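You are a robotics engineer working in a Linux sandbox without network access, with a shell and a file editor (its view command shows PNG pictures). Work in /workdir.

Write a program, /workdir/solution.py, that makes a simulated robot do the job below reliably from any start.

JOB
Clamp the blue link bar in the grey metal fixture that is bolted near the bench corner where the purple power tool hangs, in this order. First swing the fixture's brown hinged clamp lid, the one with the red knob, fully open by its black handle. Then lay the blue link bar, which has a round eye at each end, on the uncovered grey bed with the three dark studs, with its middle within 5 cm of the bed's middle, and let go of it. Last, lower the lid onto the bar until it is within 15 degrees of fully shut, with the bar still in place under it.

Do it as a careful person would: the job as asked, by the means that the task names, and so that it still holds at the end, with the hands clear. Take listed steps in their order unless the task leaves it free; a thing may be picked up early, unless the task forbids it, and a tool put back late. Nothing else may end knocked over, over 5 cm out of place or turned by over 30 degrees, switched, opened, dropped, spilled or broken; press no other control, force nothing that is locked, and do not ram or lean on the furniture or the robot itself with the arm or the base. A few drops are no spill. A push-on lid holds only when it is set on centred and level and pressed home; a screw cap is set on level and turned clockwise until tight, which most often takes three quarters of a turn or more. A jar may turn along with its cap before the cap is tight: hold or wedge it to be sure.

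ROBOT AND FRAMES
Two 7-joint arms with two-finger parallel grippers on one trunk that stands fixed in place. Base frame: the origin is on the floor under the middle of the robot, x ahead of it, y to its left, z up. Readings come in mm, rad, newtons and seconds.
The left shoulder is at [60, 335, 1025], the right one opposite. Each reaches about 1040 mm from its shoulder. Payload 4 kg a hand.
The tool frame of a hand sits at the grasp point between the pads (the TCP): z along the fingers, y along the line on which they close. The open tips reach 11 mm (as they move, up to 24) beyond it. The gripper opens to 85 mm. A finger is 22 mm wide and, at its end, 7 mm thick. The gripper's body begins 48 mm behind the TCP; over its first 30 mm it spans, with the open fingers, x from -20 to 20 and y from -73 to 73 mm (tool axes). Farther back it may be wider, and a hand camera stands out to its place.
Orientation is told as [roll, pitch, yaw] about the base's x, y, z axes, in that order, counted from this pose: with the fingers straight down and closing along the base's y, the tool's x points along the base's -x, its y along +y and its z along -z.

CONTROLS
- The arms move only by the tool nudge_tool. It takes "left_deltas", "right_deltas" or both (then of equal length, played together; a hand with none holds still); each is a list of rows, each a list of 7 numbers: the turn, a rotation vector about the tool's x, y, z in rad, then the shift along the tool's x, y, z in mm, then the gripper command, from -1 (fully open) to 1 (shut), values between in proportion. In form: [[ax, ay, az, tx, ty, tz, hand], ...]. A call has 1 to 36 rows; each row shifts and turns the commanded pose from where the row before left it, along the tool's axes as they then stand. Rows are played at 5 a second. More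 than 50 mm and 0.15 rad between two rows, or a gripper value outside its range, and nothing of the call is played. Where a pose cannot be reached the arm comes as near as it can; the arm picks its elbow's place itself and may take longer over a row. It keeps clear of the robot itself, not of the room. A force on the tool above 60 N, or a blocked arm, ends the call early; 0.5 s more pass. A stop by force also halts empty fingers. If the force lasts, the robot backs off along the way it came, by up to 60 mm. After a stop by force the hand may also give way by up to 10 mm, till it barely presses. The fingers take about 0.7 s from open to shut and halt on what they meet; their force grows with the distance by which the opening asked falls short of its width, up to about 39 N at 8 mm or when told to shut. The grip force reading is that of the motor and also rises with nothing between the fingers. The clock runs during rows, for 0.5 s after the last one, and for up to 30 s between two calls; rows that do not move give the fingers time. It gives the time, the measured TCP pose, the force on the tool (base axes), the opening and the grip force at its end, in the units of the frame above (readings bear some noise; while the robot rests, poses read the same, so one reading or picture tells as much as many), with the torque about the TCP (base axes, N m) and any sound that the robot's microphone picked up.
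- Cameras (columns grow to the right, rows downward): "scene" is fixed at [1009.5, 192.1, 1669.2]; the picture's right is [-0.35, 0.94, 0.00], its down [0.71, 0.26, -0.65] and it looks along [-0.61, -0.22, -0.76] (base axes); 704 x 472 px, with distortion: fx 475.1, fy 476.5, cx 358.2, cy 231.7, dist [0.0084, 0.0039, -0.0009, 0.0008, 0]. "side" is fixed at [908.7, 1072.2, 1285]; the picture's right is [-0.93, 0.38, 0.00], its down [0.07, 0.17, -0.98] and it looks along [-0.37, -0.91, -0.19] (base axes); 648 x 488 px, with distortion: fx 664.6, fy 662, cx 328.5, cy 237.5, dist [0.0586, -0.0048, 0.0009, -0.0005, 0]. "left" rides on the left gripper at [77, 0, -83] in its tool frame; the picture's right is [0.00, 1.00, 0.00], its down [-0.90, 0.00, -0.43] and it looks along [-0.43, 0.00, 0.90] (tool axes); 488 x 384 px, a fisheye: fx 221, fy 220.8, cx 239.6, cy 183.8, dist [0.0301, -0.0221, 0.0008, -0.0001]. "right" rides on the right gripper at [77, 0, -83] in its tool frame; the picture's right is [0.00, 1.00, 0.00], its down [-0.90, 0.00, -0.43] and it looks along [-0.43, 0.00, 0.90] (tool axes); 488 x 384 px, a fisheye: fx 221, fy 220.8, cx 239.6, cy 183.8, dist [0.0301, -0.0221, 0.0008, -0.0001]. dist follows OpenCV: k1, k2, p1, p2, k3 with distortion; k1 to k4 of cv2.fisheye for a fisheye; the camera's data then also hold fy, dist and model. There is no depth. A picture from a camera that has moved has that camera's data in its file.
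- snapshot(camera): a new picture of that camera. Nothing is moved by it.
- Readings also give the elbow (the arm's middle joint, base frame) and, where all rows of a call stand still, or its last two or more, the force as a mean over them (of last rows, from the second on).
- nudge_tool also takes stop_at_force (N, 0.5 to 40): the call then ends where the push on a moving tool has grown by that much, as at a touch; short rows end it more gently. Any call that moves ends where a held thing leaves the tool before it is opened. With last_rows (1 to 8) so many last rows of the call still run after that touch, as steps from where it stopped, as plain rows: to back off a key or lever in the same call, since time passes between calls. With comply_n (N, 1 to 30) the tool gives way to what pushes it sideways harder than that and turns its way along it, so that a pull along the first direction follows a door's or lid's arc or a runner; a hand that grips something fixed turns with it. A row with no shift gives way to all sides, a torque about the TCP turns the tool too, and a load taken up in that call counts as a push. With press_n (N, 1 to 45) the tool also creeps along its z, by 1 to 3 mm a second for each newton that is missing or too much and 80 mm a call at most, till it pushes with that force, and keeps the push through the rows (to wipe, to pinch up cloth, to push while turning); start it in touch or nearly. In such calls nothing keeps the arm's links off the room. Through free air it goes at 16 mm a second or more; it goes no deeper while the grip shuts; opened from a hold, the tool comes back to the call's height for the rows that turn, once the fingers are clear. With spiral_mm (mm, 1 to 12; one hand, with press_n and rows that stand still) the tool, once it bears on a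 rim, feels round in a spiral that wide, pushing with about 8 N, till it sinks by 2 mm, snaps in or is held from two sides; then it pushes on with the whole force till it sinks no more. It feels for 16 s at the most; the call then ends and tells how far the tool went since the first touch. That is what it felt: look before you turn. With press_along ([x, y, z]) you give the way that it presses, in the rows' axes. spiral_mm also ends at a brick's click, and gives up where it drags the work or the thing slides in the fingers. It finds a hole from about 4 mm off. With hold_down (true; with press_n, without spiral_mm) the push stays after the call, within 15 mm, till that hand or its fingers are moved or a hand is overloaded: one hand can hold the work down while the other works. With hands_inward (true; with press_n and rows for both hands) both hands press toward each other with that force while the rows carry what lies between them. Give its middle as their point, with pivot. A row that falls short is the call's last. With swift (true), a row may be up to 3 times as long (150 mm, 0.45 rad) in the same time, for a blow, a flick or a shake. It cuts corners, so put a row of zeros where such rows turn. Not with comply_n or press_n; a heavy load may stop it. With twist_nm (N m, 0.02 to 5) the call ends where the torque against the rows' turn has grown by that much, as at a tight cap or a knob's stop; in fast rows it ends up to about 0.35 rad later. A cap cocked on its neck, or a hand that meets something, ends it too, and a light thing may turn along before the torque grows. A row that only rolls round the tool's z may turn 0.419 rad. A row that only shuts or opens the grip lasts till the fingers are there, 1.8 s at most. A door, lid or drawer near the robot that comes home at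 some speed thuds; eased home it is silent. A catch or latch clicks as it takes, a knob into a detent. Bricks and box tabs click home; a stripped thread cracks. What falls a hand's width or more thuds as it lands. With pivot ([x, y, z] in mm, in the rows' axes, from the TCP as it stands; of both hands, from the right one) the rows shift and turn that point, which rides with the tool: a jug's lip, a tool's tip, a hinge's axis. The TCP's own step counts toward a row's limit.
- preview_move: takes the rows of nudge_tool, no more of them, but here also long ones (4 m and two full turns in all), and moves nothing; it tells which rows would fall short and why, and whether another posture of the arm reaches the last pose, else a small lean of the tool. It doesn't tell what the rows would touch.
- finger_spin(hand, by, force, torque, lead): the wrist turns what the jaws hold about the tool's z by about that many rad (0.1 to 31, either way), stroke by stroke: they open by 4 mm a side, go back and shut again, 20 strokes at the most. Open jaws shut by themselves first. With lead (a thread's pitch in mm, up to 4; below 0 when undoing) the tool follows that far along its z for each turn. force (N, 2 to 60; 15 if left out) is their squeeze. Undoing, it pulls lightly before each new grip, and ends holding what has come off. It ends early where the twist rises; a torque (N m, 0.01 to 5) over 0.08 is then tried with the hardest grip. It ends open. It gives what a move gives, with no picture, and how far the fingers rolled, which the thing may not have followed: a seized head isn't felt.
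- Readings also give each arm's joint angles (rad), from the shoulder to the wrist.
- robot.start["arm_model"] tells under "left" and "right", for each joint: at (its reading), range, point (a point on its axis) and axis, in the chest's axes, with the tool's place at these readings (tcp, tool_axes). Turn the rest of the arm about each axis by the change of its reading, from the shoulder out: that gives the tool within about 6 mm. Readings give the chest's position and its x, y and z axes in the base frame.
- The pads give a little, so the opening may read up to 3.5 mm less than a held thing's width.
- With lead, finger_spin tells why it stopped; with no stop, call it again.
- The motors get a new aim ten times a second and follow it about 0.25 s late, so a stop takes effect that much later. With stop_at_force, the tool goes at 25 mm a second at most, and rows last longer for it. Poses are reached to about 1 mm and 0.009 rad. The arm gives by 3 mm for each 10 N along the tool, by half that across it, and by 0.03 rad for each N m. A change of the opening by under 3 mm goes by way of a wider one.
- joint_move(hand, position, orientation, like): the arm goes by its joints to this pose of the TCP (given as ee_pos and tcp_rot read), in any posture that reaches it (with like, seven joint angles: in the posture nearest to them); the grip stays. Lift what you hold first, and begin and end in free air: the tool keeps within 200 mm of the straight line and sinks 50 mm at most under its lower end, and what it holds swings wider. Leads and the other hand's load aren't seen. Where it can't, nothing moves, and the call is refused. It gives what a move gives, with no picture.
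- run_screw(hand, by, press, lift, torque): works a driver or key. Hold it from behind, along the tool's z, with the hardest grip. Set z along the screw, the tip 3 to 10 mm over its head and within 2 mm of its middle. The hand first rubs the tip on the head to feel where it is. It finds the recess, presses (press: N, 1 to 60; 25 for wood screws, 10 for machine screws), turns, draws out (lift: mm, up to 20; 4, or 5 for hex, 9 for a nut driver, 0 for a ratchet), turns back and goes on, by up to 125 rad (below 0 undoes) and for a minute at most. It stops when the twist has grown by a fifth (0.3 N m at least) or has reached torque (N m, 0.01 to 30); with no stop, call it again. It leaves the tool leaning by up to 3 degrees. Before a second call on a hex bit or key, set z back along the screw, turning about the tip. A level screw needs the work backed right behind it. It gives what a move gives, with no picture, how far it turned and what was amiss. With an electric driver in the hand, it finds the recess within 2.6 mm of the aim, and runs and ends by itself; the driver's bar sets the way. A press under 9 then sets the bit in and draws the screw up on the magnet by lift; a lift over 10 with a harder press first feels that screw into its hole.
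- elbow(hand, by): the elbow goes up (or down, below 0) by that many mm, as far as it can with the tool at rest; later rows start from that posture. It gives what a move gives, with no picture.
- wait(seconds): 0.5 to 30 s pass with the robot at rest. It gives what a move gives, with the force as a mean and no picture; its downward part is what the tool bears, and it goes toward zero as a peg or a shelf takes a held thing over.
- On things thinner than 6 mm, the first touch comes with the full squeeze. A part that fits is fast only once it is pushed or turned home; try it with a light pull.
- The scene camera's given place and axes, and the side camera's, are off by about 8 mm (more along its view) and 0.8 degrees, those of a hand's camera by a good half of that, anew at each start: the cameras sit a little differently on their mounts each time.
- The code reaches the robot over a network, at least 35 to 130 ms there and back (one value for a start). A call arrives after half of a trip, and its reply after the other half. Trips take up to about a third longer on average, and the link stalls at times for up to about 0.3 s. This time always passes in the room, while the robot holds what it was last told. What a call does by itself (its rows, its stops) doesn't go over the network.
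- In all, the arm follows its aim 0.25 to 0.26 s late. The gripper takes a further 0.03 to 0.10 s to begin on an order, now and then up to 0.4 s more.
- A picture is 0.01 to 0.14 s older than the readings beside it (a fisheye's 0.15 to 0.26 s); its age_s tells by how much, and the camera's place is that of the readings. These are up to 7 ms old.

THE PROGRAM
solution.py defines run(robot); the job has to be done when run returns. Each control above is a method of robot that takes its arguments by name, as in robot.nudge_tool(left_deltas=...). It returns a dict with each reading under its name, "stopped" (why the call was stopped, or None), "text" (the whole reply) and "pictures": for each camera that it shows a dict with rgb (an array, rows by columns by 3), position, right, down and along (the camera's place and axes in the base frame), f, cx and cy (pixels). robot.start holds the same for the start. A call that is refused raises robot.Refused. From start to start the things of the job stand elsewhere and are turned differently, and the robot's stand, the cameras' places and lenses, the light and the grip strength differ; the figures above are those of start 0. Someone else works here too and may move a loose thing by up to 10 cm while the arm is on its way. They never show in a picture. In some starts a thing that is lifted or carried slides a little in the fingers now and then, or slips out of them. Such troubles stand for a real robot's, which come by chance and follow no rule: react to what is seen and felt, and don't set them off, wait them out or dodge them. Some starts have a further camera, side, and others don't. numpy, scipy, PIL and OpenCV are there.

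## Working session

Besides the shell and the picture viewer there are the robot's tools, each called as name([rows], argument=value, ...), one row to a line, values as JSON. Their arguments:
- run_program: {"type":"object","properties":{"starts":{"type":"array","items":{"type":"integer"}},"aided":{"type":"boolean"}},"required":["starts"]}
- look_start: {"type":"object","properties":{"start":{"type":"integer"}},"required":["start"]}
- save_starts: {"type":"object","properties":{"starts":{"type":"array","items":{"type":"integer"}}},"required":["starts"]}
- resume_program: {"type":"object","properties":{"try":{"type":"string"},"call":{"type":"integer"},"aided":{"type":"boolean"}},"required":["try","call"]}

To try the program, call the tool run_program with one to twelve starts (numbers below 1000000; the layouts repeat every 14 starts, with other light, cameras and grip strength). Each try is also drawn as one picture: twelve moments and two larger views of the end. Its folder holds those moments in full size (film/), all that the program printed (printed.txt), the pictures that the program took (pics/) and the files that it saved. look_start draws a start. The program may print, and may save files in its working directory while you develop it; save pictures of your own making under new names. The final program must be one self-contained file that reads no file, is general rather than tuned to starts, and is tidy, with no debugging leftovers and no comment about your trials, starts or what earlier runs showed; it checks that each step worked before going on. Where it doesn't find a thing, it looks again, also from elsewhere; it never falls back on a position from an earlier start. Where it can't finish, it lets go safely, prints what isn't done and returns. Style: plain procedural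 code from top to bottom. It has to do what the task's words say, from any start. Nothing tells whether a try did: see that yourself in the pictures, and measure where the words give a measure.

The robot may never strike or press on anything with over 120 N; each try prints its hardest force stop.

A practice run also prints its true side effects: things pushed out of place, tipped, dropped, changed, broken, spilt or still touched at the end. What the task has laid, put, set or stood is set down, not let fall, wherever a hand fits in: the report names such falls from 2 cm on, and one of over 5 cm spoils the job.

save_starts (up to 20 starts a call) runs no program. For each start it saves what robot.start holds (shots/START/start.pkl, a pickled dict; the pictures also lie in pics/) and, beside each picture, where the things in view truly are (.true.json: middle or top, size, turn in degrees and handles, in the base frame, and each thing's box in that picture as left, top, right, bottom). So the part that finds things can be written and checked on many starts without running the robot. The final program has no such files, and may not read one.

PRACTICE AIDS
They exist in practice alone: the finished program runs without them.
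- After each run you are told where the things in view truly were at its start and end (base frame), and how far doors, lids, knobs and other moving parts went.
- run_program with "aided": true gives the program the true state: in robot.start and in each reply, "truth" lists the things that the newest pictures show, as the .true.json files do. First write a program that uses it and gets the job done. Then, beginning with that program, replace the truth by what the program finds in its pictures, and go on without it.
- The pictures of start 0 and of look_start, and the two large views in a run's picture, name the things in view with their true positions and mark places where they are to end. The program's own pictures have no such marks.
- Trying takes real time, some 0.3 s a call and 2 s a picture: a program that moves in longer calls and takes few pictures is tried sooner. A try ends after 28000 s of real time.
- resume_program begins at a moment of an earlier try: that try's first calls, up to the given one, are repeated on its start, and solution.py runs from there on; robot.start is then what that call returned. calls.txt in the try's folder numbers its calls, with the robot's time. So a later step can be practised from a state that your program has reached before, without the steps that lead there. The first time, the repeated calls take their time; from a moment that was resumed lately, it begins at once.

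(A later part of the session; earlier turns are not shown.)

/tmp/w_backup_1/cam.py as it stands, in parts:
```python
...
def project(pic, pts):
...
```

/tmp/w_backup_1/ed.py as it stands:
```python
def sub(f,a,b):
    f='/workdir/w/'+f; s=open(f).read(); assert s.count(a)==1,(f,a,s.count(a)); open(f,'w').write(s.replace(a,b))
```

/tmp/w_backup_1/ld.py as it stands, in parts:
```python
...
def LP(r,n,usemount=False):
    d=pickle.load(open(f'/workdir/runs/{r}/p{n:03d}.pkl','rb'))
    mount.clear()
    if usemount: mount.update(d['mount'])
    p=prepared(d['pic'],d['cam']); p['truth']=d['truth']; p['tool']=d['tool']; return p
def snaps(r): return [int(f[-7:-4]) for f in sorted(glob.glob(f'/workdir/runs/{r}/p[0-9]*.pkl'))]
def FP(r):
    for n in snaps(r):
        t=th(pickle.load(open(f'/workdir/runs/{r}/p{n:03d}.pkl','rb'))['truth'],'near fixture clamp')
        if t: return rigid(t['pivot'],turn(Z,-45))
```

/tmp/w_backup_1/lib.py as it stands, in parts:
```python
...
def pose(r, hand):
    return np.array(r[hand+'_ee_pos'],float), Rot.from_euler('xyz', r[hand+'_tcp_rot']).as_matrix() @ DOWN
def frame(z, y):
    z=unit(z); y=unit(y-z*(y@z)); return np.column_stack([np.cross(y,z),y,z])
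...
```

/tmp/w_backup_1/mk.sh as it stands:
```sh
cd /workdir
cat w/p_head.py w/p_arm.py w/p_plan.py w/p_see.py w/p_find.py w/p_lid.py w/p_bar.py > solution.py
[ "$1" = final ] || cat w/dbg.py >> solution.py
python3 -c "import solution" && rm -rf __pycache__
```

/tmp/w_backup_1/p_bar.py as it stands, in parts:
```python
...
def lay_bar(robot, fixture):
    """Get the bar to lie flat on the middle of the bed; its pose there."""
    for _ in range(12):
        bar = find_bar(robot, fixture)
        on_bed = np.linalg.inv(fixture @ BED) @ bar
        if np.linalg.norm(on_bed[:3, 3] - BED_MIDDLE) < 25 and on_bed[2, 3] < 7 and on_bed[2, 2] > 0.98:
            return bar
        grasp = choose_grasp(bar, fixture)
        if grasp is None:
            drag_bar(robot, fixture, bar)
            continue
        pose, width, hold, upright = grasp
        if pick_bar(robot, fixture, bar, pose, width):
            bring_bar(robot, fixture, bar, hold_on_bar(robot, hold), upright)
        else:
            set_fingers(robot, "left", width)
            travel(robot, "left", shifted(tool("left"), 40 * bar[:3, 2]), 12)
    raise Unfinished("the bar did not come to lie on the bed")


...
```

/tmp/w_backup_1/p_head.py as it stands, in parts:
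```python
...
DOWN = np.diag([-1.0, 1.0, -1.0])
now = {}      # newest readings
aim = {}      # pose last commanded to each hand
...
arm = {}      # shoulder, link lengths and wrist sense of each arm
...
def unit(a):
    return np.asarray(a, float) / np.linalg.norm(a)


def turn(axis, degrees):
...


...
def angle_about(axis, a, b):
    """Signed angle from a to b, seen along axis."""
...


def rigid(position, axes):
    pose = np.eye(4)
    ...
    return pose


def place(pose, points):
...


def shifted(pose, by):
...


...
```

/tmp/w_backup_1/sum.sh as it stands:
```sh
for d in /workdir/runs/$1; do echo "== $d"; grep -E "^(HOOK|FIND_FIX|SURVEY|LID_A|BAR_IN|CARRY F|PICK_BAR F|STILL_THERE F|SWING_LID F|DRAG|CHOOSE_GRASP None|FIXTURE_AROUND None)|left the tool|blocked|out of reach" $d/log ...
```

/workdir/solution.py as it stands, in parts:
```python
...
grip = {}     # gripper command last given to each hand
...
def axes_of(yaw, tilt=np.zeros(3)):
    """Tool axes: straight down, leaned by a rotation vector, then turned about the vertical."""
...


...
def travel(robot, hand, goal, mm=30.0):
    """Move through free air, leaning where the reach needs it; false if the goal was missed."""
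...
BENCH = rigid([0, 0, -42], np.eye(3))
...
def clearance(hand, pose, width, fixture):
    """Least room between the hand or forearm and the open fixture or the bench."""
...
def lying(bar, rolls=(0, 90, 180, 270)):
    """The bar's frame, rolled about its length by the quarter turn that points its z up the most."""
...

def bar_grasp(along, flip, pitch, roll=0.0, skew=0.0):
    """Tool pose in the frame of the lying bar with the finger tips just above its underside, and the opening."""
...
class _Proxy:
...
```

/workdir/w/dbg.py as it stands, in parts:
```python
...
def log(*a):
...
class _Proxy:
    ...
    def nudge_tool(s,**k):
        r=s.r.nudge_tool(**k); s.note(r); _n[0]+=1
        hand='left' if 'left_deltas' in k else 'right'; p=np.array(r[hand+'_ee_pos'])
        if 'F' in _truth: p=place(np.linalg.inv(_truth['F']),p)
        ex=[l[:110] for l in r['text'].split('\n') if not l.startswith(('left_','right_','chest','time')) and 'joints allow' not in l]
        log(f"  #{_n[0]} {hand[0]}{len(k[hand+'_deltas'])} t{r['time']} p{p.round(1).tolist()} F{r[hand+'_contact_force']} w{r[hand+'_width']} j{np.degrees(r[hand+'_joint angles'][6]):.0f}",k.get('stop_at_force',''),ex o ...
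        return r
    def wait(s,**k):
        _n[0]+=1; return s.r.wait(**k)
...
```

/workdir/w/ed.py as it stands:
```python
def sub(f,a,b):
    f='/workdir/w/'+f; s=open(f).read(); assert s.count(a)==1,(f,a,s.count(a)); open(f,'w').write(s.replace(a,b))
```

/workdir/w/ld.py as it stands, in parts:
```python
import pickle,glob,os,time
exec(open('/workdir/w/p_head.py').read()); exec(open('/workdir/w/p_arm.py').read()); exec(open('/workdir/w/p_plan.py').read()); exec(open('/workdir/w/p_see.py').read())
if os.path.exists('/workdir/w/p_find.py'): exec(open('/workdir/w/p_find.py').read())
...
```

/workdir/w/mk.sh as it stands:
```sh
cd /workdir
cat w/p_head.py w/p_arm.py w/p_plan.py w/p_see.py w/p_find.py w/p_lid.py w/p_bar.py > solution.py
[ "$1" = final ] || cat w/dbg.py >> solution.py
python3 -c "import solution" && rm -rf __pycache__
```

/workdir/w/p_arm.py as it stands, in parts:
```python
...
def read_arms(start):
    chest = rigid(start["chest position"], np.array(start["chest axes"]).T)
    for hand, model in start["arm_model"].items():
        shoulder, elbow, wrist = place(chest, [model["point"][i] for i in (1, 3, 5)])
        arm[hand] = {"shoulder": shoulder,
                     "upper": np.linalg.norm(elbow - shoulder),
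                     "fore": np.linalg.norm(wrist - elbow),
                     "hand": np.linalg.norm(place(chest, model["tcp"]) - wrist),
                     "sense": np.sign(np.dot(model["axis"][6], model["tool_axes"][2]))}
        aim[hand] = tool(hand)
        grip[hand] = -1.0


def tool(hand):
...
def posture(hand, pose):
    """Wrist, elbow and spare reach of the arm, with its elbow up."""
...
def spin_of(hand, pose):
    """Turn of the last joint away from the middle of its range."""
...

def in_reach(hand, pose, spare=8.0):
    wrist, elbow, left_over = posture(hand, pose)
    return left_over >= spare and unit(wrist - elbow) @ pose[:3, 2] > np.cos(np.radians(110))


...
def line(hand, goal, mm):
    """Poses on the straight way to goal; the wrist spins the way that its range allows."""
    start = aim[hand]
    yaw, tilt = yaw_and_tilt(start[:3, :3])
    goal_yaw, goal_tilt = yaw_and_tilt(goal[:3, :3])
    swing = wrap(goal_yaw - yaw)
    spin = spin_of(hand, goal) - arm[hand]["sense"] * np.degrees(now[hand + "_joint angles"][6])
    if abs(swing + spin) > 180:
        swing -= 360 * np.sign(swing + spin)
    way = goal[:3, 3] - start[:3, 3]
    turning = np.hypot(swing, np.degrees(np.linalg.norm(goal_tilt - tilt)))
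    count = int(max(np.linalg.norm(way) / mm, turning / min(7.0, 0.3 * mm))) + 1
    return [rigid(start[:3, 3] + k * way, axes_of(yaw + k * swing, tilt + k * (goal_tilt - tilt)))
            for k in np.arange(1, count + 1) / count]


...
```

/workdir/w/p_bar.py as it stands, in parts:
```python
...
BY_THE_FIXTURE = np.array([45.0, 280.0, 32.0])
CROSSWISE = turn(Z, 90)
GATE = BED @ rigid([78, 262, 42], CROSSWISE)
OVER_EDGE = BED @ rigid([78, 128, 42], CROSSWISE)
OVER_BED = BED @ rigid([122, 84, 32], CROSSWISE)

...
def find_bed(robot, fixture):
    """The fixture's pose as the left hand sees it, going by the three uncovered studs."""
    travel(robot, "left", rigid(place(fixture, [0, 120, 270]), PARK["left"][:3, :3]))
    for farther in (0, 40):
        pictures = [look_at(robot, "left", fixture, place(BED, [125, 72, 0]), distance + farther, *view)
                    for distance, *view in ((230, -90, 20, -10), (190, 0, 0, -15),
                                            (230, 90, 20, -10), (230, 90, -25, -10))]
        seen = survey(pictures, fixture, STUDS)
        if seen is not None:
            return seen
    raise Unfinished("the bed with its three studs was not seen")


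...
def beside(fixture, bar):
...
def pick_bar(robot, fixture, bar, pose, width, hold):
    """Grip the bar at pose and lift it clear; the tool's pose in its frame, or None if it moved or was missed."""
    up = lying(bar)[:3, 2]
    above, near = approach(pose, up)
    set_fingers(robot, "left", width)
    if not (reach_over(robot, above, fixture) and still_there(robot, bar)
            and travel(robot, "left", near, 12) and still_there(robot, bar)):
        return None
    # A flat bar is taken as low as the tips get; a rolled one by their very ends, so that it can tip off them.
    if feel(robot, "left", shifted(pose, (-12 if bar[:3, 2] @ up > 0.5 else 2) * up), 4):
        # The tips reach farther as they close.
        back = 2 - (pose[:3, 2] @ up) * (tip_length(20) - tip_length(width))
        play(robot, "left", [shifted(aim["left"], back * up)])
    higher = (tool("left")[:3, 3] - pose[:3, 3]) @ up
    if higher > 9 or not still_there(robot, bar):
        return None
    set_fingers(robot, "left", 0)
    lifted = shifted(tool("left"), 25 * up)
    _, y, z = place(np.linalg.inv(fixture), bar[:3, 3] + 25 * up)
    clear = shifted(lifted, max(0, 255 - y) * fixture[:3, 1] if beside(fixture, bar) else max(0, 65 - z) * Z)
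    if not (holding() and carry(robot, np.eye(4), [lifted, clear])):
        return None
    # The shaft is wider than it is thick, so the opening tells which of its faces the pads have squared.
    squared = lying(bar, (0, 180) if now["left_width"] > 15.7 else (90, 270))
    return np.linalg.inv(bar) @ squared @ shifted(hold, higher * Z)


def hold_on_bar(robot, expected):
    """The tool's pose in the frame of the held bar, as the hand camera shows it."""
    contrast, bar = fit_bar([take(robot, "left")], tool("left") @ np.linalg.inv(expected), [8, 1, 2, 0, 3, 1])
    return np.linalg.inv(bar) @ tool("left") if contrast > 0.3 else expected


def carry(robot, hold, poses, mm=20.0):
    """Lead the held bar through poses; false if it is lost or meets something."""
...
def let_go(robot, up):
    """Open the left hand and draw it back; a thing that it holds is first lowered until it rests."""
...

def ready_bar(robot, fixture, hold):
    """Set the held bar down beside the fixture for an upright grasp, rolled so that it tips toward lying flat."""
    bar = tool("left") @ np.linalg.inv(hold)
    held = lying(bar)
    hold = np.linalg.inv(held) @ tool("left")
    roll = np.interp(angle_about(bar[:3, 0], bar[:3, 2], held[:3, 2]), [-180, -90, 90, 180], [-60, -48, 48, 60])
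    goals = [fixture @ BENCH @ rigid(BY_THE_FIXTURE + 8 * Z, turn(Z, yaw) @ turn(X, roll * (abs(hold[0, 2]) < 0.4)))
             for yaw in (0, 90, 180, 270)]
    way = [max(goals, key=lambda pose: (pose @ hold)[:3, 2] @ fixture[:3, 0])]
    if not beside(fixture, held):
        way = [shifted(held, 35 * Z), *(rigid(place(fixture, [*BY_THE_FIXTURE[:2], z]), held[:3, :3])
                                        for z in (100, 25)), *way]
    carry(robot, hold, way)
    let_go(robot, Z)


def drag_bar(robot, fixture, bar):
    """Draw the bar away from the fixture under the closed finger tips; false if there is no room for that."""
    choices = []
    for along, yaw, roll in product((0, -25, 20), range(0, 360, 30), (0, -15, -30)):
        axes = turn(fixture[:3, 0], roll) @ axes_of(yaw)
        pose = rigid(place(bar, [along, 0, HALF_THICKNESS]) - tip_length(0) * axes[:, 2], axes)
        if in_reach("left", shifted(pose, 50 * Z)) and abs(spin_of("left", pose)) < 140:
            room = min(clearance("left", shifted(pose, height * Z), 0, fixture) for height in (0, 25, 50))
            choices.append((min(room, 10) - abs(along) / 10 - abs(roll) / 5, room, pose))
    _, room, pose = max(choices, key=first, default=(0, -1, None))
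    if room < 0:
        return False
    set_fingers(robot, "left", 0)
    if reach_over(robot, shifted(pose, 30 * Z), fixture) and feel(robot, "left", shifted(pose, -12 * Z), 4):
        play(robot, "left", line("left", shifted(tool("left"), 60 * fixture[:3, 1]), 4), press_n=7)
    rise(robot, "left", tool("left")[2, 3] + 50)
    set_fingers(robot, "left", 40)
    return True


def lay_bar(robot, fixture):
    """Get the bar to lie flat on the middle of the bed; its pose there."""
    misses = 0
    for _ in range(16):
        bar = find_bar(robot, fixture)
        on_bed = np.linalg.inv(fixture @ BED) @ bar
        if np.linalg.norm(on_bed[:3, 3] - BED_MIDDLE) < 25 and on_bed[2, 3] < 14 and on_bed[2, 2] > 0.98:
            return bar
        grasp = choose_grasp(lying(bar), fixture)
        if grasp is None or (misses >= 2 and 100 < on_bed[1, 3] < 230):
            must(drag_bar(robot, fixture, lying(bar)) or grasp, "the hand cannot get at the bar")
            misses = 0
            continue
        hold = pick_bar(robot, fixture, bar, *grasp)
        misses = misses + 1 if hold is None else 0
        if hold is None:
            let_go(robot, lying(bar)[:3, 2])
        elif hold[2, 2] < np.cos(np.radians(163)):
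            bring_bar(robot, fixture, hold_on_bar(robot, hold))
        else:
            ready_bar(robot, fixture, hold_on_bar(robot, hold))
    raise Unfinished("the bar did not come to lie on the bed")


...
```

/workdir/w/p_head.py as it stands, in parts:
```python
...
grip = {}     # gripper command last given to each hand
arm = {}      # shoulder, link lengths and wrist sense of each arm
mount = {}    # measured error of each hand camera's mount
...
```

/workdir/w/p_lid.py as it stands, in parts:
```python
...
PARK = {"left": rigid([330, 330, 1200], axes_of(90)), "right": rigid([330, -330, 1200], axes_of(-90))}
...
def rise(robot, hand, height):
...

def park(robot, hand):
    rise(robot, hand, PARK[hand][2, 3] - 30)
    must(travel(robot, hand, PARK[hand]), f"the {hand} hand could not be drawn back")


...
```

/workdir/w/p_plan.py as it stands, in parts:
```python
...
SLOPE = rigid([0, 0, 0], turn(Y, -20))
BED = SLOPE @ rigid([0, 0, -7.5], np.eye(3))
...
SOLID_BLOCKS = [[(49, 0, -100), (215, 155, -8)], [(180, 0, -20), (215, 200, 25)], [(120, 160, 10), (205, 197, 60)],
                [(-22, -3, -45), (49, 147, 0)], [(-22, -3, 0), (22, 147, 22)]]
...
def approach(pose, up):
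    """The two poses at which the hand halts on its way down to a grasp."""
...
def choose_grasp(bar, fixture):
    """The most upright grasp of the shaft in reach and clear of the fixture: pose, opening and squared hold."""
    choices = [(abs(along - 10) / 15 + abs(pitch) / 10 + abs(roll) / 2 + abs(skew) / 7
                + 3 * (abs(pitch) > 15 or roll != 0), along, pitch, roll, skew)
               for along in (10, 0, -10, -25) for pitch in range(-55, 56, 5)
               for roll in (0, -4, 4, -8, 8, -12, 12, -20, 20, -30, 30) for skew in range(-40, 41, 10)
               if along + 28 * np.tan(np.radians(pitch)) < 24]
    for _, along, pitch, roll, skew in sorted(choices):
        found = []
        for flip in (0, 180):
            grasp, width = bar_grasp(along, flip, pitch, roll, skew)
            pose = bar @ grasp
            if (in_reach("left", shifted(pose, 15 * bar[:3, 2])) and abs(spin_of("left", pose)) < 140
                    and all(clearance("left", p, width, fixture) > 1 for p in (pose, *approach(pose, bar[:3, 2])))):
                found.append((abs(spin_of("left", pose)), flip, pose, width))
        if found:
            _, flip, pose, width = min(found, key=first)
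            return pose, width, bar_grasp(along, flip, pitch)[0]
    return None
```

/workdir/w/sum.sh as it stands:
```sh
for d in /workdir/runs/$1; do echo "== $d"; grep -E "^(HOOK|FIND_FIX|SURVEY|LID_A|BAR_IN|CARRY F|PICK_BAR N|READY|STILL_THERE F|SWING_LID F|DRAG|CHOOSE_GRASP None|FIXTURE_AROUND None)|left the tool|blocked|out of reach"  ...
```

```bash
cd /workdir; grep -E "^  #5(7[0-9]|8[0-9]|9[0-5]) |CHOOSE" runs/012_start5/log.txt | awk '/#570/{f=1} f' | head -26 | cut -c1-230; python3 - <<'EOF'
import pickle,numpy as np
s=pickle.load(open('/workdir/shots/5/start.pkl','rb'))
for h in ('left','right'): print(np.degrees(s['arm_model'][h]['range']).round().tolist(), np.degrees(s['arm_model'][h]['at']).round())
EOF
head -c 600 runs/012_start5/calls.txt
```

```text
  #570 snap left
  #571 l1 t813.9 p[-6.1, 187.5, -7.2] F[0.6, 0.7, 0.4] w13.8 j50  
  #572 l2 t814.8 p[-6.1, 187.5, -7.2] F[-0.6, 0.2, 0.6] w13.8 j50  
  #573 l2 t815.8 p[-1.8, 199.6, 15.0] F[0.5, -0.6, -0.5] w13.8 j46  
  #574 l4 t817.1 p[-1.3, 269.5, 14.0] F[-1.0, -0.9, -0.8] w13.8 j50  
  #576 snap left
  #577 l19 t823.1 p[28.7, 293.6, 12.2] F[0.6, -0.1, -0.8] w13.8 j175  
  #578 l36 t830.9 p[26.4, 295.7, -0.8] F[0.4, -0.2, -1.4] w13.8 j150 6 
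  #579 l36 t838.6 p[22.7, 297.5, -12.4] F[-0.6, -1.2, 2.1] w13.8 j144 6 ['the left wrist leant on something, up to 6 N']
  #580 l36 t841.7 p[20.0, 310.1, -2.0] F[-0.2, -0.2, -0.7] w13.8 j144 6 ['the left forearm leant on something, up to 53 N', 'hardest press of base, trunk or arm so far: 49 N', 'stops so far: 1', 'stopped in row 13 (left hand): the
  #581 l36 t843.5 p[18.4, 317.9, 5.4] F[-0.7, -1.0, -0.8] w13.8 j145 6 ['the left forearm leant on something, up to 28 N', 'hardest press of base, trunk or arm so far: 49 N', 'stops so far: 2', 'stopped in row 7 (left hand): the a
  #582 l36 t845.8 p[15.8, 329.1, 13.4] F[-0.2, -0.8, -0.9] w13.8 j146 6 ['the left forearm leant on something, up to 32 N', 'hardest press of base, trunk or arm so far: 49 N', 'stops so far: 3', 'stopped in row 9 (left hand): the 
  #583 l36 t848.5 p[15.3, 337.1, 18.1] F[0.2, 0.2, -0.8] w13.8 j146 6 ['the left wrist leant on something, up to 34 N', 'hardest press of base, trunk or arm so far: 49 N', 'stops so far: 4', 'stopped in row 11 (left hand): the arm
  #584 l36 t856.2 p[17.0, 330.0, -1.4] F[-0.3, -0.3, 0.2] w13.8 j151 6 ['the left wrist leant on something, up to 18 N', 'hardest press of base, trunk or arm so far: 49 N', 'stops so far: 4']
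  #585 l36 t862.5 p[-2.8, 323.5, -10.1] F[0.1, -0.6, 2.8] w13.8 j157 6 ['the left forearm leant on something, up to 7 N', 'hardest press of base, trunk or arm so far: 49 N', 'stops so far: 4', 'stopped in row 28 (left hand): the f
  #586 l36 t865.0 p[-11.5, 321.7, -10.6] F[-1.3, 0.4, 1.9] w13.8 j154 6 ['hardest press of base, trunk or arm so far: 49 N', 'stops so far: 4', 'stopped in row 9 (left hand): the force on the tool changed by as much as was asked; 
  #587 l1 t865.9 p[-11.0, 321.7, -11.0] F[0.6, -0.7, -0.2] w21.6 j153  ['hardest press of base, trunk or arm so far: 49 N', 'stops so far: 4']
  #588 l2 t866.9 p[-11.1, 321.8, -10.9] F[0.1, -0.3, -0.3] w21.6 j153  ['hardest press of base, trunk or arm so far: 49 N', 'stops so far: 4']
  #589 l36 t874.9 p[-7.4, 314.7, -4.3] F[-1.4, -0.3, 0.1] w21.6 j67  ['hardest press of base, trunk or arm so far: 49 N', 'stops so far: 4']
  #590 l36 t882.6 p[-3.3, 308.3, 1.6] F[0.6, 0.6, -0.1] w21.6 j-3  ['hardest press of base, trunk or arm so far: 49 N', 'stops so far: 4']
  #591 l36 t890.5 p[-0.2, 301.6, 8.2] F[1.1, 0.6, 0.2] w21.6 j-109  ['hardest press of base, trunk or arm so far: 49 N', 'stops so far: 4']
  #592 l36 t898.2 p[-2.6, 310.1, 23.9] F[0.4, -0.4, -0.1] w21.6 j-175  ['hardest press of base, trunk or arm so far: 49 N', 'stops so far: 4']
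  #593 l8 t900.4 p[-5.4, 316.5, 31.0] F[0.1, 0.0, 0.9] w21.6 j-174  ['hardest press of base, trunk or arm so far: 49 N', 'stops so far: 4']
  #594 l20 t905.0 p[-12.0, 327.8, 44.9] F[-0.3, 0.1, 0.3] w21.6 j-175  ['hardest press of base, trunk or arm so far: 49 N', 'stops so far: 4']
  #595 l18 t905.7 p[-11.7, 327.6, 44.8] F[-0.8, 0.2, -0.1] w21.6 j-175  ['left hand out of reach, approached as far as the arm can: row 1 (row 1: joint 5, 7 at its end (1 is at the sho', 'hardest press of base, trunk or arm so far
CHOOSE_GRASP ([[717.9, 172.0, 925.9] yaw21.6 tilt0.0]F[-21.0, 323.0, -17.0], 38.00, [[10.0, 0.0, 18.0] yaw180.0 tilt0.0]F[-402.0, -298.0, -925.0]) 
[[-175.0, 175.0], [-126.0, 126.0], [-175.0, 175.0], [2.0, 145.0], [-175.0, 175.0], [-117.0, 117.0], [-175.0, 175.0]] [ 29.   4.  -3.  69.   0. 106. 148.]
[[-175.0, 175.0], [-126.0, 126.0], [-175.0, 175.0], [2.0, 145.0], [-175.0, 175.0], [-117.0, 117.0], [-175.0, 175.0]] [-24.  15. -59.  76.  12.  96. 148.]
1 0.8 s nudge_tool
2 4.0 s nudge_tool
3 4.9 s nudge_tool
4 7.9 s nudge_tool
5 9.2 s wait
6 9.3 s snapshot
7 10.8 s nudge_tool
8 12.1 s wait
9 12.2 s snapshot
10 15.4 s nudge_tool
11 16.7 s wait
12 16.8 s snapshot
13 20.2 s nudge_tool
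14 21.5 s wait
15 21.6 s snapshot
16 23.4 s nudge_tool
17 24.7 s wait
18 24.8 s snapshot
19 26.1 s nudge_tool
20 27.1 s nudge_tool
21 27.9 s nudge_tool
22 34.7 s nudge_tool
23 35.7 s nudge_tool
24 38.8 s nudge_tool
25 40.0 s nudge_tool
26 40.9 s nudge_tool
27 42.4 s nudge_tool
28 43.9 s nudge_tool
29 45.4 s nudge_tool
30 46.9 s nudge_tool
31 48.3 s nudge_tool
32 4
```

View /workdir/runs/012_start5/film.png

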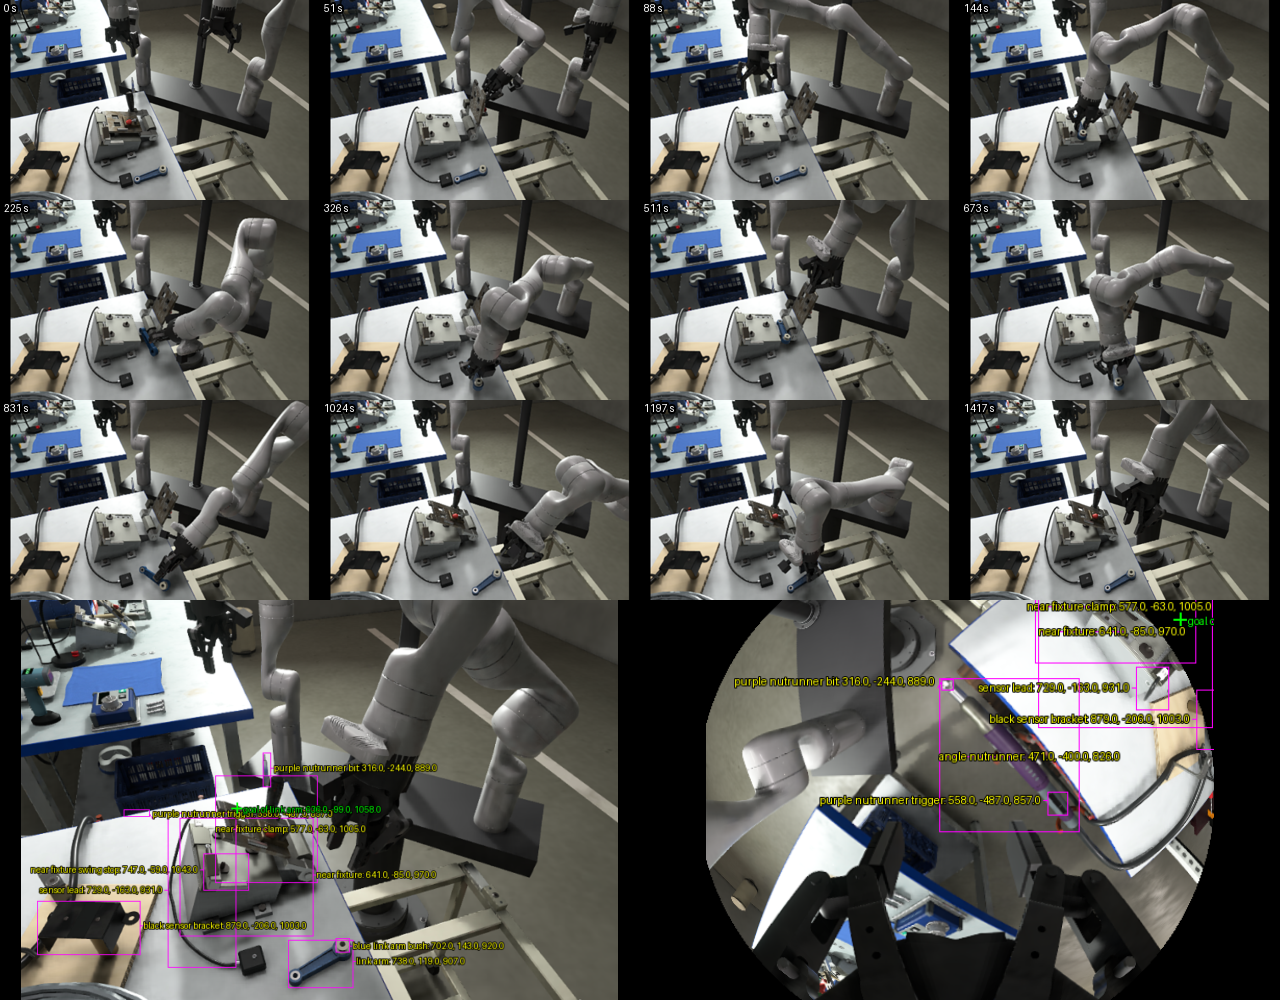

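```bash
cd /workdir; awk '/HOOK drop 0.75/{f=1} f{print; n++} n>44{exit}' runs/012_start5/log.txt | grep -v "snap\|STILL" | tail -19 | cut -c1-150; grep -h -B7 "^CARRY False" runs/012_start104/log.txt | awk '/#7[67][0-9] /' | cut -c1-120 | head -8; sed -i 's/|left the tool|blocked|out of reach"/"/; s/| cut -c1-150; done/| grep -v "READY\\|SURV" | sed -E "s,BAR_IN \\[\\[[^]]*\\] ,B ,; s,TRUE \\[\\[[^]]*\\]\\,,T ," | cut -c1-90 | head -${2:-40}; echo "slips $(grep -c "left the tool" $d\/log.txt) blocked $(grep -c blocked $d\/log.txt) reach $(grep -c "out of reach" $d\/log.txt) leant $(grep -c leant $d\/log.txt)"; done/' w/sum.sh; cat w/sum.sh; bash w/sum.sh 012_start5 4
```

```text
  #301 l2 t422.9 p[42.5, 180.7, 23.3] F[-3.0, 5.8, -2.7] w21.5 j-50  
  #302 l1 t423.7 p[43.3, 182.2, 24.5] F[-10.5, 10.7, -5.7] w22.0 j-51  
  #303 l5 t425.2 p[52.2, 272.3, 33.1] F[0.4, -0.6, -1.3] w21.6 j-44  
  #304 l1 t426.0 p[45.8, 272.8, 28.5] F[0.0, 0.2, -0.5] w21.6 j-44  
CARRY True 
PICK_BAR [[10.0, 0.0, 7.3] yaw-0.0 tilt0.0]F[-402.0, -298.0, -935.0] 
HOLD_ON_BAR [[6.9, 0.4, 11.9] yaw1.1 tilt3.9]F[-405.0, -300.0, -931.0] 
  #307 l6 t429.3 p[43.9, 288.1, 2.6] F[0.3, 0.0, 0.8] w21.6 j-60  
  #308 l4 t430.6 p[54.2, 267.4, 69.6] F[0.3, -0.1, -1.0] w21.6 j-49  
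  #309 l7 t432.6 p[57.1, 135.1, 71.4] F[-0.1, 0.2, 0.0] w21.6 j-57  
  #310 l4 t433.9 p[84.2, 109.8, 65.4] F[-12.9, 31.5, -7.1] w32.9 j-63  
CARRY False 
  #311 l36 t435.5 p[81.4, 109.4, 59.0] F[-11.7, 10.9, -0.9] w29.2 j-62 6 ['stopped in row 5 (left hand): the force on the tool changed by as much as w
  #312 l36 t436.7 p[75.9, 109.0, 56.2] F[-12.7, 9.5, -0.3] w24.4 j-61 6 ['stopped in row 3 (left hand): the force on the tool changed by as much as wa
  #313 l36 t437.8 p[71.7, 107.4, 54.4] F[-9.9, 5.8, 0.3] w21.5 j-60 6 ['stopped in row 3 (left hand): the force on the tool changed by as much as was 
  #314 l36 t438.8 p[70.7, 107.0, 54.2] F[-3.2, 1.4, -0.3] w20.8 j-60 6 ['stopped in row 3 (left hand): the force on the tool changed by as much as was
  #315 l1 t439.8 p[71.9, 107.4, 54.1] F[0.2, 0.7, 0.6] w31.8 j-60  
  #316 l2 t440.7 p[71.8, 107.4, 54.2] F[-0.5, 0.0, -0.1] w31.8 j-60  
  #317 l6 t442.5 p[61.3, 104.1, 92.8] F[-0.5, 0.2, -0.2] w31.8 j-61  
  #768 l2 t1076.3 p[69.1, 248.7, 19.5] F[0.3, 0.1, -0.9] w21.2 j-26  
  #769 l1 t1077.1 p[70.8, 248.9, 21.1] F[0.3, 1.0, 0.0] w21.2 j-26  
  #771 snap left
  #772 l13 t1082.4 p[22.9, 265.9, 9.2] F[0.5, 0.0, 0.2] w0.0 j56  
for d in /workdir/runs/$1; do echo "== $d"; grep -E "^(HOOK|FIND_FIX|SURVEY|LID_A|BAR_IN|CARRY F|PICK_BAR N|READY|STILL_THERE F|SWING_LID F|DRAG|CHOOSE_GRASP None|FIXTURE_AROUND None)" $d/log.txt | sed -E "s/\{.*//; s/\.0\b//g; s/, /,/g; s/F\[-?0,-?0,-?0\]//" | grep -v "READY\|SURV" | sed -E "s,BAR_IN \[\[[^]]*\] ,B ,; s,TRUE \[\[[^]]*\]\,,T ," | cut -c1-90 | head -${2:-40}; echo "slips $(grep -c "left the tool" $d/log.txt) blocked $(grep -c blocked $d/log.txt) reach $(grep -c "out of reach" $d/log.txt) leant $(grep -c leant $d/log.txt)"; done
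== /workdir/runs/012_start5
FIND_FIXTURE [[505.3,-72.3,942.6] yaw-44.8 tilt0] TRUE [[506,-71,942]]
LID_ANGLE (97,pic) TRUE [95]
B yaw137.2 tilt0]F[54,267,-35] T 137,0]
B yaw45.1 tilt20]F[108,86,39] T 45,21]
slips 0 blocked 4 reach 122 leant 7
```

```bash
cd /workdir; cat > /tmp/v.py <<'EOF'
exec(open('/workdir/w/ld.py').read())
r='012_start5'; F=FP(r); S=snaps(r); print(S[:14], [n for n in S if 280<n<325])
ims=[]
for n in S[6:10]:
    p=LP(r,n,True); im=p['rgb'][:,:,::-1].copy(); im=cv2.resize(im,None,fx=3,fy=3,interpolation=cv2.INTER_CUBIC)
    lo,hi=SOLID_BLOCKS[2]
    C=np.array(list(product(*zip(lo,hi))),float); P=project(p,place(F@SLOPE,C))*3+1
    for i,j in combinations(range(8),2):
        if (C[i]!=C[j]).sum()==1: cv2.line(im,tuple(P[i].astype(int)),tuple(P[j].astype(int)),(0,255,0),1)
    x,y=project(p,place(F@BED,[115,110,0]))*3
    ims.append(cv2.getRectSubPix(im,(600,520),(float(x),float(y))))
cv2.imwrite('w/o.png',np.vstack([np.hstack(ims[:2]),np.hstack(ims[2:])]))
EOF
python3 /tmp/v.py
```

```text
[6, 9, 12, 15, 18, 43, 49, 52, 55, 58, 60, 62, 65, 68] [281, 284, 287, 292, 295, 298, 306, 319, 322]
```

View /workdir/w/o.png

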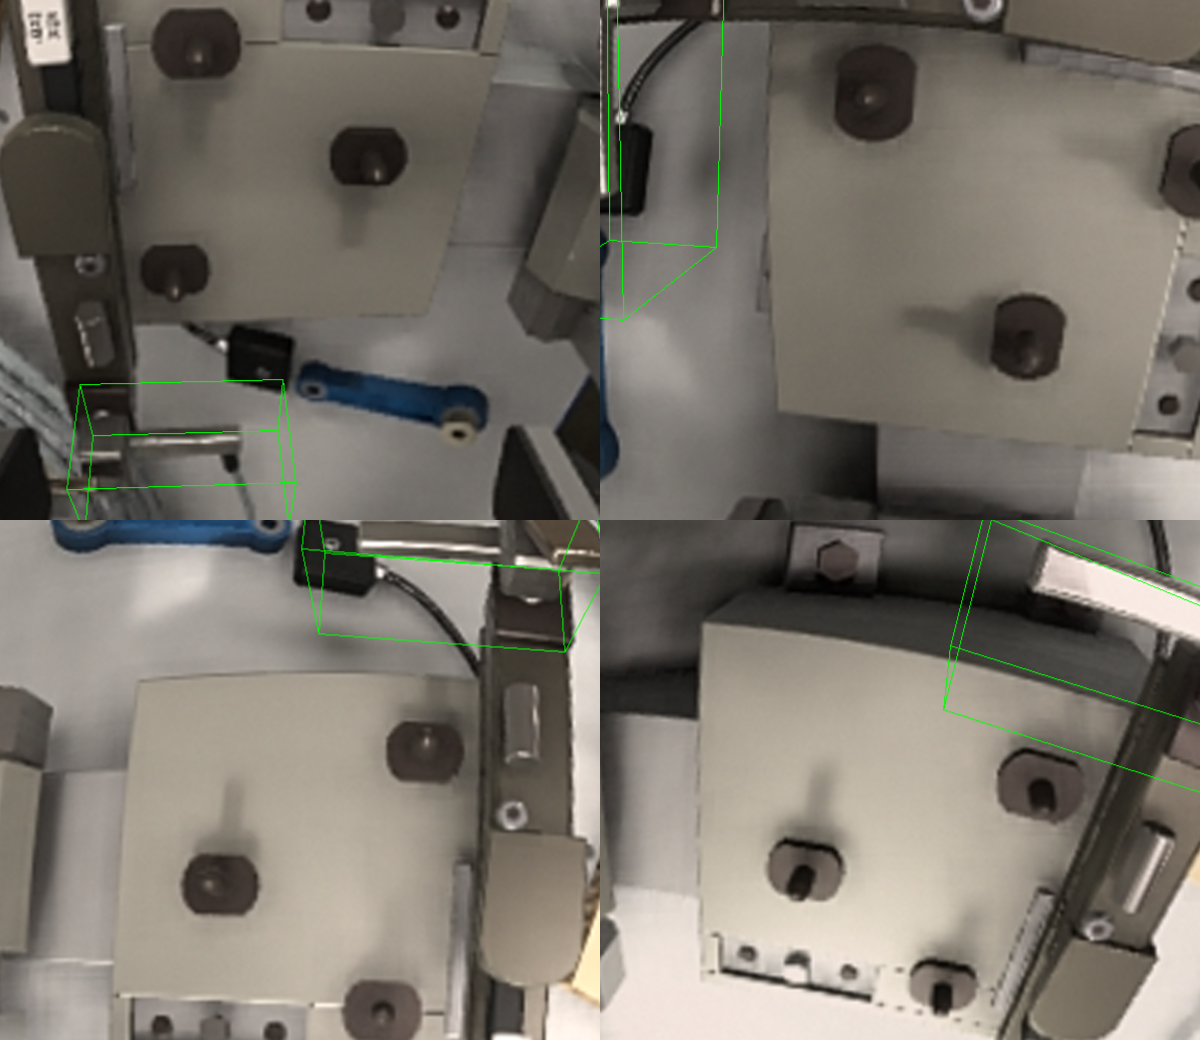

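```bash
cd /workdir; cat > /tmp/e.py <<'EOF'
exec(open('/workdir/w/ed.py').read())
sub('p_arm.py','''def in_reach(hand, pose, spare=8.0):
    wrist, elbow, left_over = posture(hand, pose)
    return left_over >= spare and unit(wrist - elbow) @ pose[:3, 2] > np.cos(np.radians(110))
''','''def bend_of(hand, pose):
    """Angle between the forearm and the fingers."""
    wrist, elbow, _ = posture(hand, pose)
    return np.degrees(np.arccos(np.clip(unit(wrist - elbow) @ pose[:3, 2], -1, 1)))


def in_reach(hand, pose):
    return posture(hand, pose)[2] >= 8 and bend_of(hand, pose) < 110
''')
sub('p_arm.py','''    if abs(swing + spin) > 180:''','''    if abs(swing) > 10 and abs(swing + spin) > 180:''')
sub('p_arm.py','''                     "sense": np.sign(np.dot(model["axis"][6], model["tool_axes"][2]))}''',
'''                     "sense": np.sign(np.dot(model["axis"][6], model["tool_axes"][2])),
                     "usual": [float(angle) for angle in model["at"]]}''')
sub('p_head.py',"arm = {}      # shoulder, link lengths and wrist sense of each arm","arm = {}      # shoulder, link lengths, wrist sense and usual posture of each arm")
sub('p_lid.py','''def park(robot, hand):
    rise(robot, hand, PARK[hand][2, 3] - 30)
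''','''def untwist(robot, hand):
    """Bring an arm whose wrist has wound up back to its usual posture."""
    _, _, _, _, twist, bend, spin = np.degrees(now[hand + "_joint angles"])
    if abs(twist) > 140 or bend < -10 or abs(spin) > 172:
        rise(robot, hand, PARK[hand][2, 3])
        angles = Rotation.from_matrix(PARK[hand][:3, :3] @ DOWN).as_euler("xyz")
        now.update(robot.joint_move(hand=hand, position=PARK[hand][:3, 3].tolist(), orientation=angles.tolist(),
                                    like=arm[hand]["usual"]))
        aim[hand] = tool(hand)


def park(robot, hand):
    untwist(robot, hand)
    rise(robot, hand, PARK[hand][2, 3] - 30)
''')
sub('p_bar.py','''GATE = BED @ rigid([78, 262, 42], CROSSWISE)
OVER_EDGE = BED @ rigid([78, 128, 42], CROSSWISE)
OVER_BED = BED @ rigid([122, 84, 32], CROSSWISE)''','''GATE = BED @ rigid([84, 262, 40], CROSSWISE)
OVER_EDGE = BED @ rigid([84, 124, 45], CROSSWISE)
OVER_BED = BED @ rigid([122, 84, 45], CROSSWISE)''')
sub('p_bar.py','max(0, 65 - z)','max(0, 75 - z)')
sub('p_bar.py','[8, 1, 2, 0, 3, 1]','[8, 1, 2, 0, 4, 1]')
s=open('/workdir/w/p_bar.py').read()
a=s.index('def ready_bar'); b=s.index('def drag_bar')
s=s[:a]+'''def ready_bar(robot, fixture, hold):
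    """Set the held bar down beside the fixture for an upright grasp, rolled so that it tips toward lying flat."""
    bar = tool("left") @ np.linalg.inv(hold)
    held = lying(bar)
    hold = np.linalg.inv(held) @ tool("left")
    roll = np.interp(angle_about(bar[:3, 0], bar[:3, 2], held[:3, 2]), [-180, -90, 90, 180], [-56, -48, 48, 56])
    spot = place(fixture @ BENCH, BY_THE_FIXTURE + 8 * Z)
    ends = [rigid(spot, held[:3, :3])]
    for rolled, swing in product((roll, 0), sorted(range(-180, 180, 15), key=abs)):
        level = rigid(spot, turn(Z, angle_about(Z, X, held[:3, 0]) + swing))
        poses = [level, level @ rigid([0, 0, 0], turn(X, rolled))]
        if all(in_reach("left", pose) and bend_of("left", pose) > 40 and abs(spin_of("left", pose)) < 120
               and clearance("left", pose, 30, fixture) > 20 for pose in np.array(poses) @ hold):
            ends = poses
            break
    way = [] if beside(fixture, held) else [shifted(held, 25 * Z), rigid(spot + 100 * Z, held[:3, :3])]
    carry(robot, hold, way + ends)
    let_go(robot, Z)


'''+s[b:]
open('/workdir/w/p_bar.py','w').write(s)
sub('p_bar.py','''    for _ in range(16):
        bar = find_bar''','''    for _ in range(20):
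        untwist(robot, "left")
        bar = find_bar''')
sub('dbg.py',"    def wait(s,**k):","    def joint_move(s,**k):\n        _n[0]+=1; r=s.r.joint_move(**k); log('JOINT_MOVE',np.degrees(r[k['hand']+'_joint angles']).round(),r['stopped']); return r\n    def wait(s,**k):")
sub('dbg.py',"j{np.degrees(r[hand+'_joint angles'][6]):.0f}","j{np.degrees(r[hand+'_joint angles'][4:]).round().astype(int).tolist()}")
EOF
python3 /tmp/e.py; bash w/mk.sh
cat > /tmp/t.py <<'EOF'
import sys,pickle,json,glob; sys.path.insert(0,'/workdir')
import solution as S
from solution import *
seen=set()
for n in range(14):
    s=pickle.load(open(f'/workdir/shots/{n}/start.pkl','rb')); now.update(s); read_arms(s)
    T=[o for f in glob.glob(f'/workdir/shots/{n}/**/*.true.json',recursive=True) for o in (lambda d: d if isinstance(d,list) else d.get('things',[]))(json.load(open(f)))]
    piv=next(o['pivot'] for o in T if o['name']=='near fixture clamp')
    if tuple(piv) in seen: continue
    seen.add(tuple(piv))
    F=rigid(piv,turn(Z,-45)); spot=place(F@BENCH,BY_THE_FIXTURE+8*Z); out=[]
    for roll,pitch in ((56,0),(-56,0),(48,0),(-48,0),(48,20),(0,30),(0,55)):
        hold=bar_grasp(10,0,pitch)[0]; ok=0
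        for yaw in range(0,360,15):
            level=rigid(spot,turn(Z,yaw)); poses=[level,level@rigid([0,0,0],turn(X,roll))]
            ok+=all(in_reach("left", pose) and bend_of("left", pose) > 40 and abs(spin_of("left", pose)) < 120 and clearance("left", pose, 30, F) > 20 for pose in np.array(poses) @ hold)
        out.append(int(ok))
    print(n,piv,out)
EOF
python3 /tmp/t.py; rm -rf __pycache__
```

```text
0 [506.0, -71.0, 942.0] [0, 0, 0, 0, 3, 6, 3]
1 [506.0, -1.0, 942.0] [1, 0, 1, 0, 3, 5, 3]
2 [470.0, -36.0, 942.0] [4, 0, 4, 0, 4, 6, 4]
3 [400.0, -36.0, 942.0] [5, 0, 5, 0, 4, 6, 1]
4 [435.0, -1.0, 942.0] [4, 0, 4, 0, 4, 6, 2]
```

```bash
cd /workdir; cat > /tmp/e.py <<'EOF'
exec(open('/workdir/w/ed.py').read())
s=open('/workdir/w/p_bar.py').read()
a=s.index('def ready_bar'); b=s.index('def drag_bar')
s=s[:a]+'''def tipping_poses(fixture, held, hold, rolls):
    """Poses for the held bar beside the fixture, level and then rolled, that the wrist takes with ease."""
    spot = place(fixture @ BENCH, BY_THE_FIXTURE + 8 * Z)
    for roll, swing in product(rolls, sorted(range(-180, 180, 10), key=abs)):
        level = turn(Z, angle_about(Z, X, held[:3, 0]) + swing)
        poses = [rigid(spot, level @ turn(X, part * roll)) for part in (0, 0.7, 1)]
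        # A bar that cannot be rolled from this grasp is left where it can be gripped either way round.
        least_spin = 50 if roll == 0 and any(rolls) else 0
        if all(in_reach("left", pose) and bend_of("left", pose) > 28 and clearance("left", pose, 30, fixture) > 20
               and least_spin <= abs(spin_of("left", pose)) < 120 for pose in np.array(poses) @ hold):
            return poses[::2]
    return [rigid(spot, held[:3, :3])]


def ready_bar(robot, fixture, hold):
    """Set the held bar down beside the fixture for an upright grasp, rolled so that it tips toward lying flat."""
    bar = tool("left") @ np.linalg.inv(hold)
    held = lying(bar)
    hold = np.linalg.inv(held) @ tool("left")
    quarters = round(angle_about(bar[:3, 0], bar[:3, 2], held[:3, 2]) / 90)
    way = tipping_poses(fixture, held, hold, (58, -58, 0) if abs(quarters) == 2 else (48 * quarters, 0))
    if not beside(fixture, held):
        way = [shifted(held, 25 * Z), rigid(way[0][:3, 3] + 100 * Z, held[:3, :3]), *way]
    carry(robot, hold, way)
    let_go(robot, Z)


'''+s[b:]
open('/workdir/w/p_bar.py','w').write(s)
sub('p_bar.py','grasp = choose_grasp(lying(bar), fixture)','grasp = choose_grasp(bar, fixture)')
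s=open('/workdir/w/p_plan.py').read()
a=s.index('    for _, along, pitch, roll, skew in sorted(choices):')
s=s[:a]+'''    frame = lying(bar)
    for _, along, pitch, roll, skew in sorted(choices):
        found = []
        for flip in (0, 180):
            grasp, width = bar_grasp(along, flip, pitch, roll, skew)
            pose = frame @ grasp
            way, spin = (pose, *approach(pose, frame[:3, 2])), abs(spin_of("left", pose))
            if (in_reach("left", shifted(pose, 15 * frame[:3, 2])) and spin < 140
                    and all(clearance("left", step, width, fixture) > 1 for step in way)):
                # The wrist can tip a bar off its side only with the tool's y toward the bush.
                found.append(((pose[:3, 1] @ bar[:3, 2] < -0.7, spin), flip, pose, width))
        if found:
            _, flip, pose, width = min(found, key=first)
            return pose, width, bar_grasp(along, flip, pitch)[0]
    return None

'''
open('/workdir/w/p_plan.py','w').write(s)
t=open('/tmp/t.py').read()
a=t.index('    for roll,pitch in')
t=t[:a]+'''    for rolls,pitch in (((58,-58,0),0),((48,0),0),((-48,0),0),((48,0),20),((48,0),-20),((0,0),30),((0,0),55)):
        hold=bar_grasp(10,0,pitch)[0]; o=[]
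        for yaw in (0,120,240):
            W=tipping_poses(F,rigid(spot,turn(Z,yaw)),hold,rolls); P=W[-1]@hold
            o.append((len(W),round(np.degrees(np.arccos(min(1,W[-1][2,2])))),round(angle_about(Z,X,P[:3,2])),round(bend_of('left',P)),round(spin_of('left',P))))
        print(piv,rolls,pitch,o)
'''
open('/tmp/t.py','w').write(t.replace("if tuple(piv) in seen: continue","if n not in (0,3): continue"))
EOF
python3 /tmp/e.py; bash w/mk.sh; python3 /tmp/t.py; rm -rf __pycache__
```

```text
[506.0, -71.0, 942.0] (58, -58, 0) 0 [(1, 0, 0, 108, 161), (1, 0, 0, 109, 41), (1, 0, 0, 109, -80)]
[506.0, -71.0, 942.0] (48, 0) 0 [(1, 0, 0, 108, 161), (1, 0, 0, 109, 41), (1, 0, 0, 109, -80)]
[506.0, -71.0, 942.0] (-48, 0) 0 [(1, 0, 0, 108, 161), (1, 0, 0, 109, 41), (1, 0, 0, 109, -80)]
[506.0, -71.0, 942.0] (48, 0) 20 [(2, 48, -94, 87, 30), (2, 48, -94, 87, 30), (2, 48, -54, 38, 34)]
[506.0, -71.0, 942.0] (48, 0) -20 [(2, 0, 40, 83, 112), (2, 0, 40, 83, 112), (2, 0, -90, 93, -103)]
[506.0, -71.0, 942.0] (0, 0) 30 [(2, 0, -90, 86, 86), (2, 0, -60, 56, 64), (2, 0, 30, 64, -72)]
[506.0, -71.0, 942.0] (0, 0) 55 [(2, 0, -90, 84, 104), (2, 0, -60, 48, 113), (2, 0, -50, 37, 117)]
[400.0, -36.0, 942.0] (58, -58, 0) 0 [(2, 58, -50, 43, 54), (2, 58, -110, 98, 32), (2, 58, -50, 43, 54)]
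[400.0, -36.0, 942.0] (48, 0) 0 [(2, 48, -50, 33, 28), (2, 48, -120, 104, 30), (2, 48, -50, 33, 28)]
[400.0, -36.0, 942.0] (-48, 0) 0 [(2, 0, 0, 80, -111), (2, 0, 0, 79, 51), (2, 0, 0, 79, -81)]
[400.0, -36.0, 942.0] (48, 0) 20 [(2, 48, -114, 100, 47), (2, 48, -114, 100, 47), (2, 48, -54, 39, 53)]
[400.0, -36.0, 942.0] (48, 0) -20 [(2, 48, -46, 32, 22), (2, 48, -86, 69, 12), (2, 48, -56, 41, 17)]
[400.0, -36.0, 942.0] (0, 0) 30 [(2, 0, -130, 107, 120), (2, 0, -60, 46, 75), (2, 0, 30, 54, -84)]
[400.0, -36.0, 942.0] (0, 0) 55 [(2, 0, -110, 99, 119), (2, 0, -110, 99, 119), (2, 0, -110, 99, 119)]
```

```bash
cd /workdir; cat > /tmp/e.py <<'EOF'
exec(open('/workdir/w/ed.py').read())
sub('p_bar.py','''        if all(in_reach("left", pose) and bend_of("left", pose) > 28 and clearance("left", pose, 30, fixture) > 20
               and least_spin <= abs(spin_of("left", pose)) < 120 for pose in np.array(poses) @ hold):
''','''        if in_reach("left", shifted(poses[-1] @ hold, -25 * Z)) and all(
                bend_of("left", pose) > 28 and least_spin <= abs(spin_of("left", pose)) < 120
                and clearance("left", pose, 30, fixture) > 20 for pose in np.array(poses) @ hold):
''')
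EOF
python3 /tmp/e.py; bash w/mk.sh; python3 /tmp/t.py | head -7; cat >> solution.py <<'EOF'

def run(robot):
    import pickle
    st=pickle.loads(ST)
    robot=_Proxy(robot)
    now.update(st); read_arms(st); now.update(robot.wait(seconds=0.5))
    for h in aim: aim[h]=tool(h)
    grip['left']=0.5; grip['right']=-0.4
    log('J',np.degrees(now['left_joint angles']).round())
    untwist(robot,'left')
    log('J',np.degrees(now['left_joint angles']).round(), now['left_ee_pos'], now['text'][-300:])
    log(travel(robot,'left',rigid([700,100,1100],axes_of(45))))
    print(open('log.txt').read()[-1800:])
EOF
python3 - <<'EOF'
import pickle
s=pickle.load(open('/workdir/shots/5/start.pkl','rb')); s.pop('pictures'); s.pop('truth',None)
open('/workdir/solution.py','a').write('ST='+repr(pickle.dumps(s))+'\n')
EOF
rm -rf __pycache__
```

```text
[506.0, -71.0, 942.0] (58, -58, 0) 0 [(2, 58, -50, 38, 37), (2, 58, -100, 98, 12), (2, 58, -50, 38, 37)]
[506.0, -71.0, 942.0] (48, 0) 0 [(2, 48, -50, 33, 7), (2, 48, -100, 96, 8), (2, 48, -50, 33, 7)]
[506.0, -71.0, 942.0] (-48, 0) 0 [(1, 0, 0, 108, 161), (1, 0, 0, 109, 41), (1, 0, 0, 109, -80)]
[506.0, -71.0, 942.0] (48, 0) 20 [(2, 48, -94, 87, 30), (2, 48, -94, 87, 30), (2, 48, -54, 38, 34)]
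[506.0, -71.0, 942.0] (48, 0) -20 [(2, 48, -46, 30, -1), (2, 48, -96, 90, -6), (2, 48, -56, 41, -2)]
[506.0, -71.0, 942.0] (0, 0) 30 [(2, 0, -90, 86, 86), (2, 0, -60, 56, 64), (2, 0, 30, 64, -72)]
[506.0, -71.0, 942.0] (0, 0) 55 [(2, 0, -90, 84, 104), (2, 0, -60, 48, 113), (2, 0, -50, 37, 117)]
```

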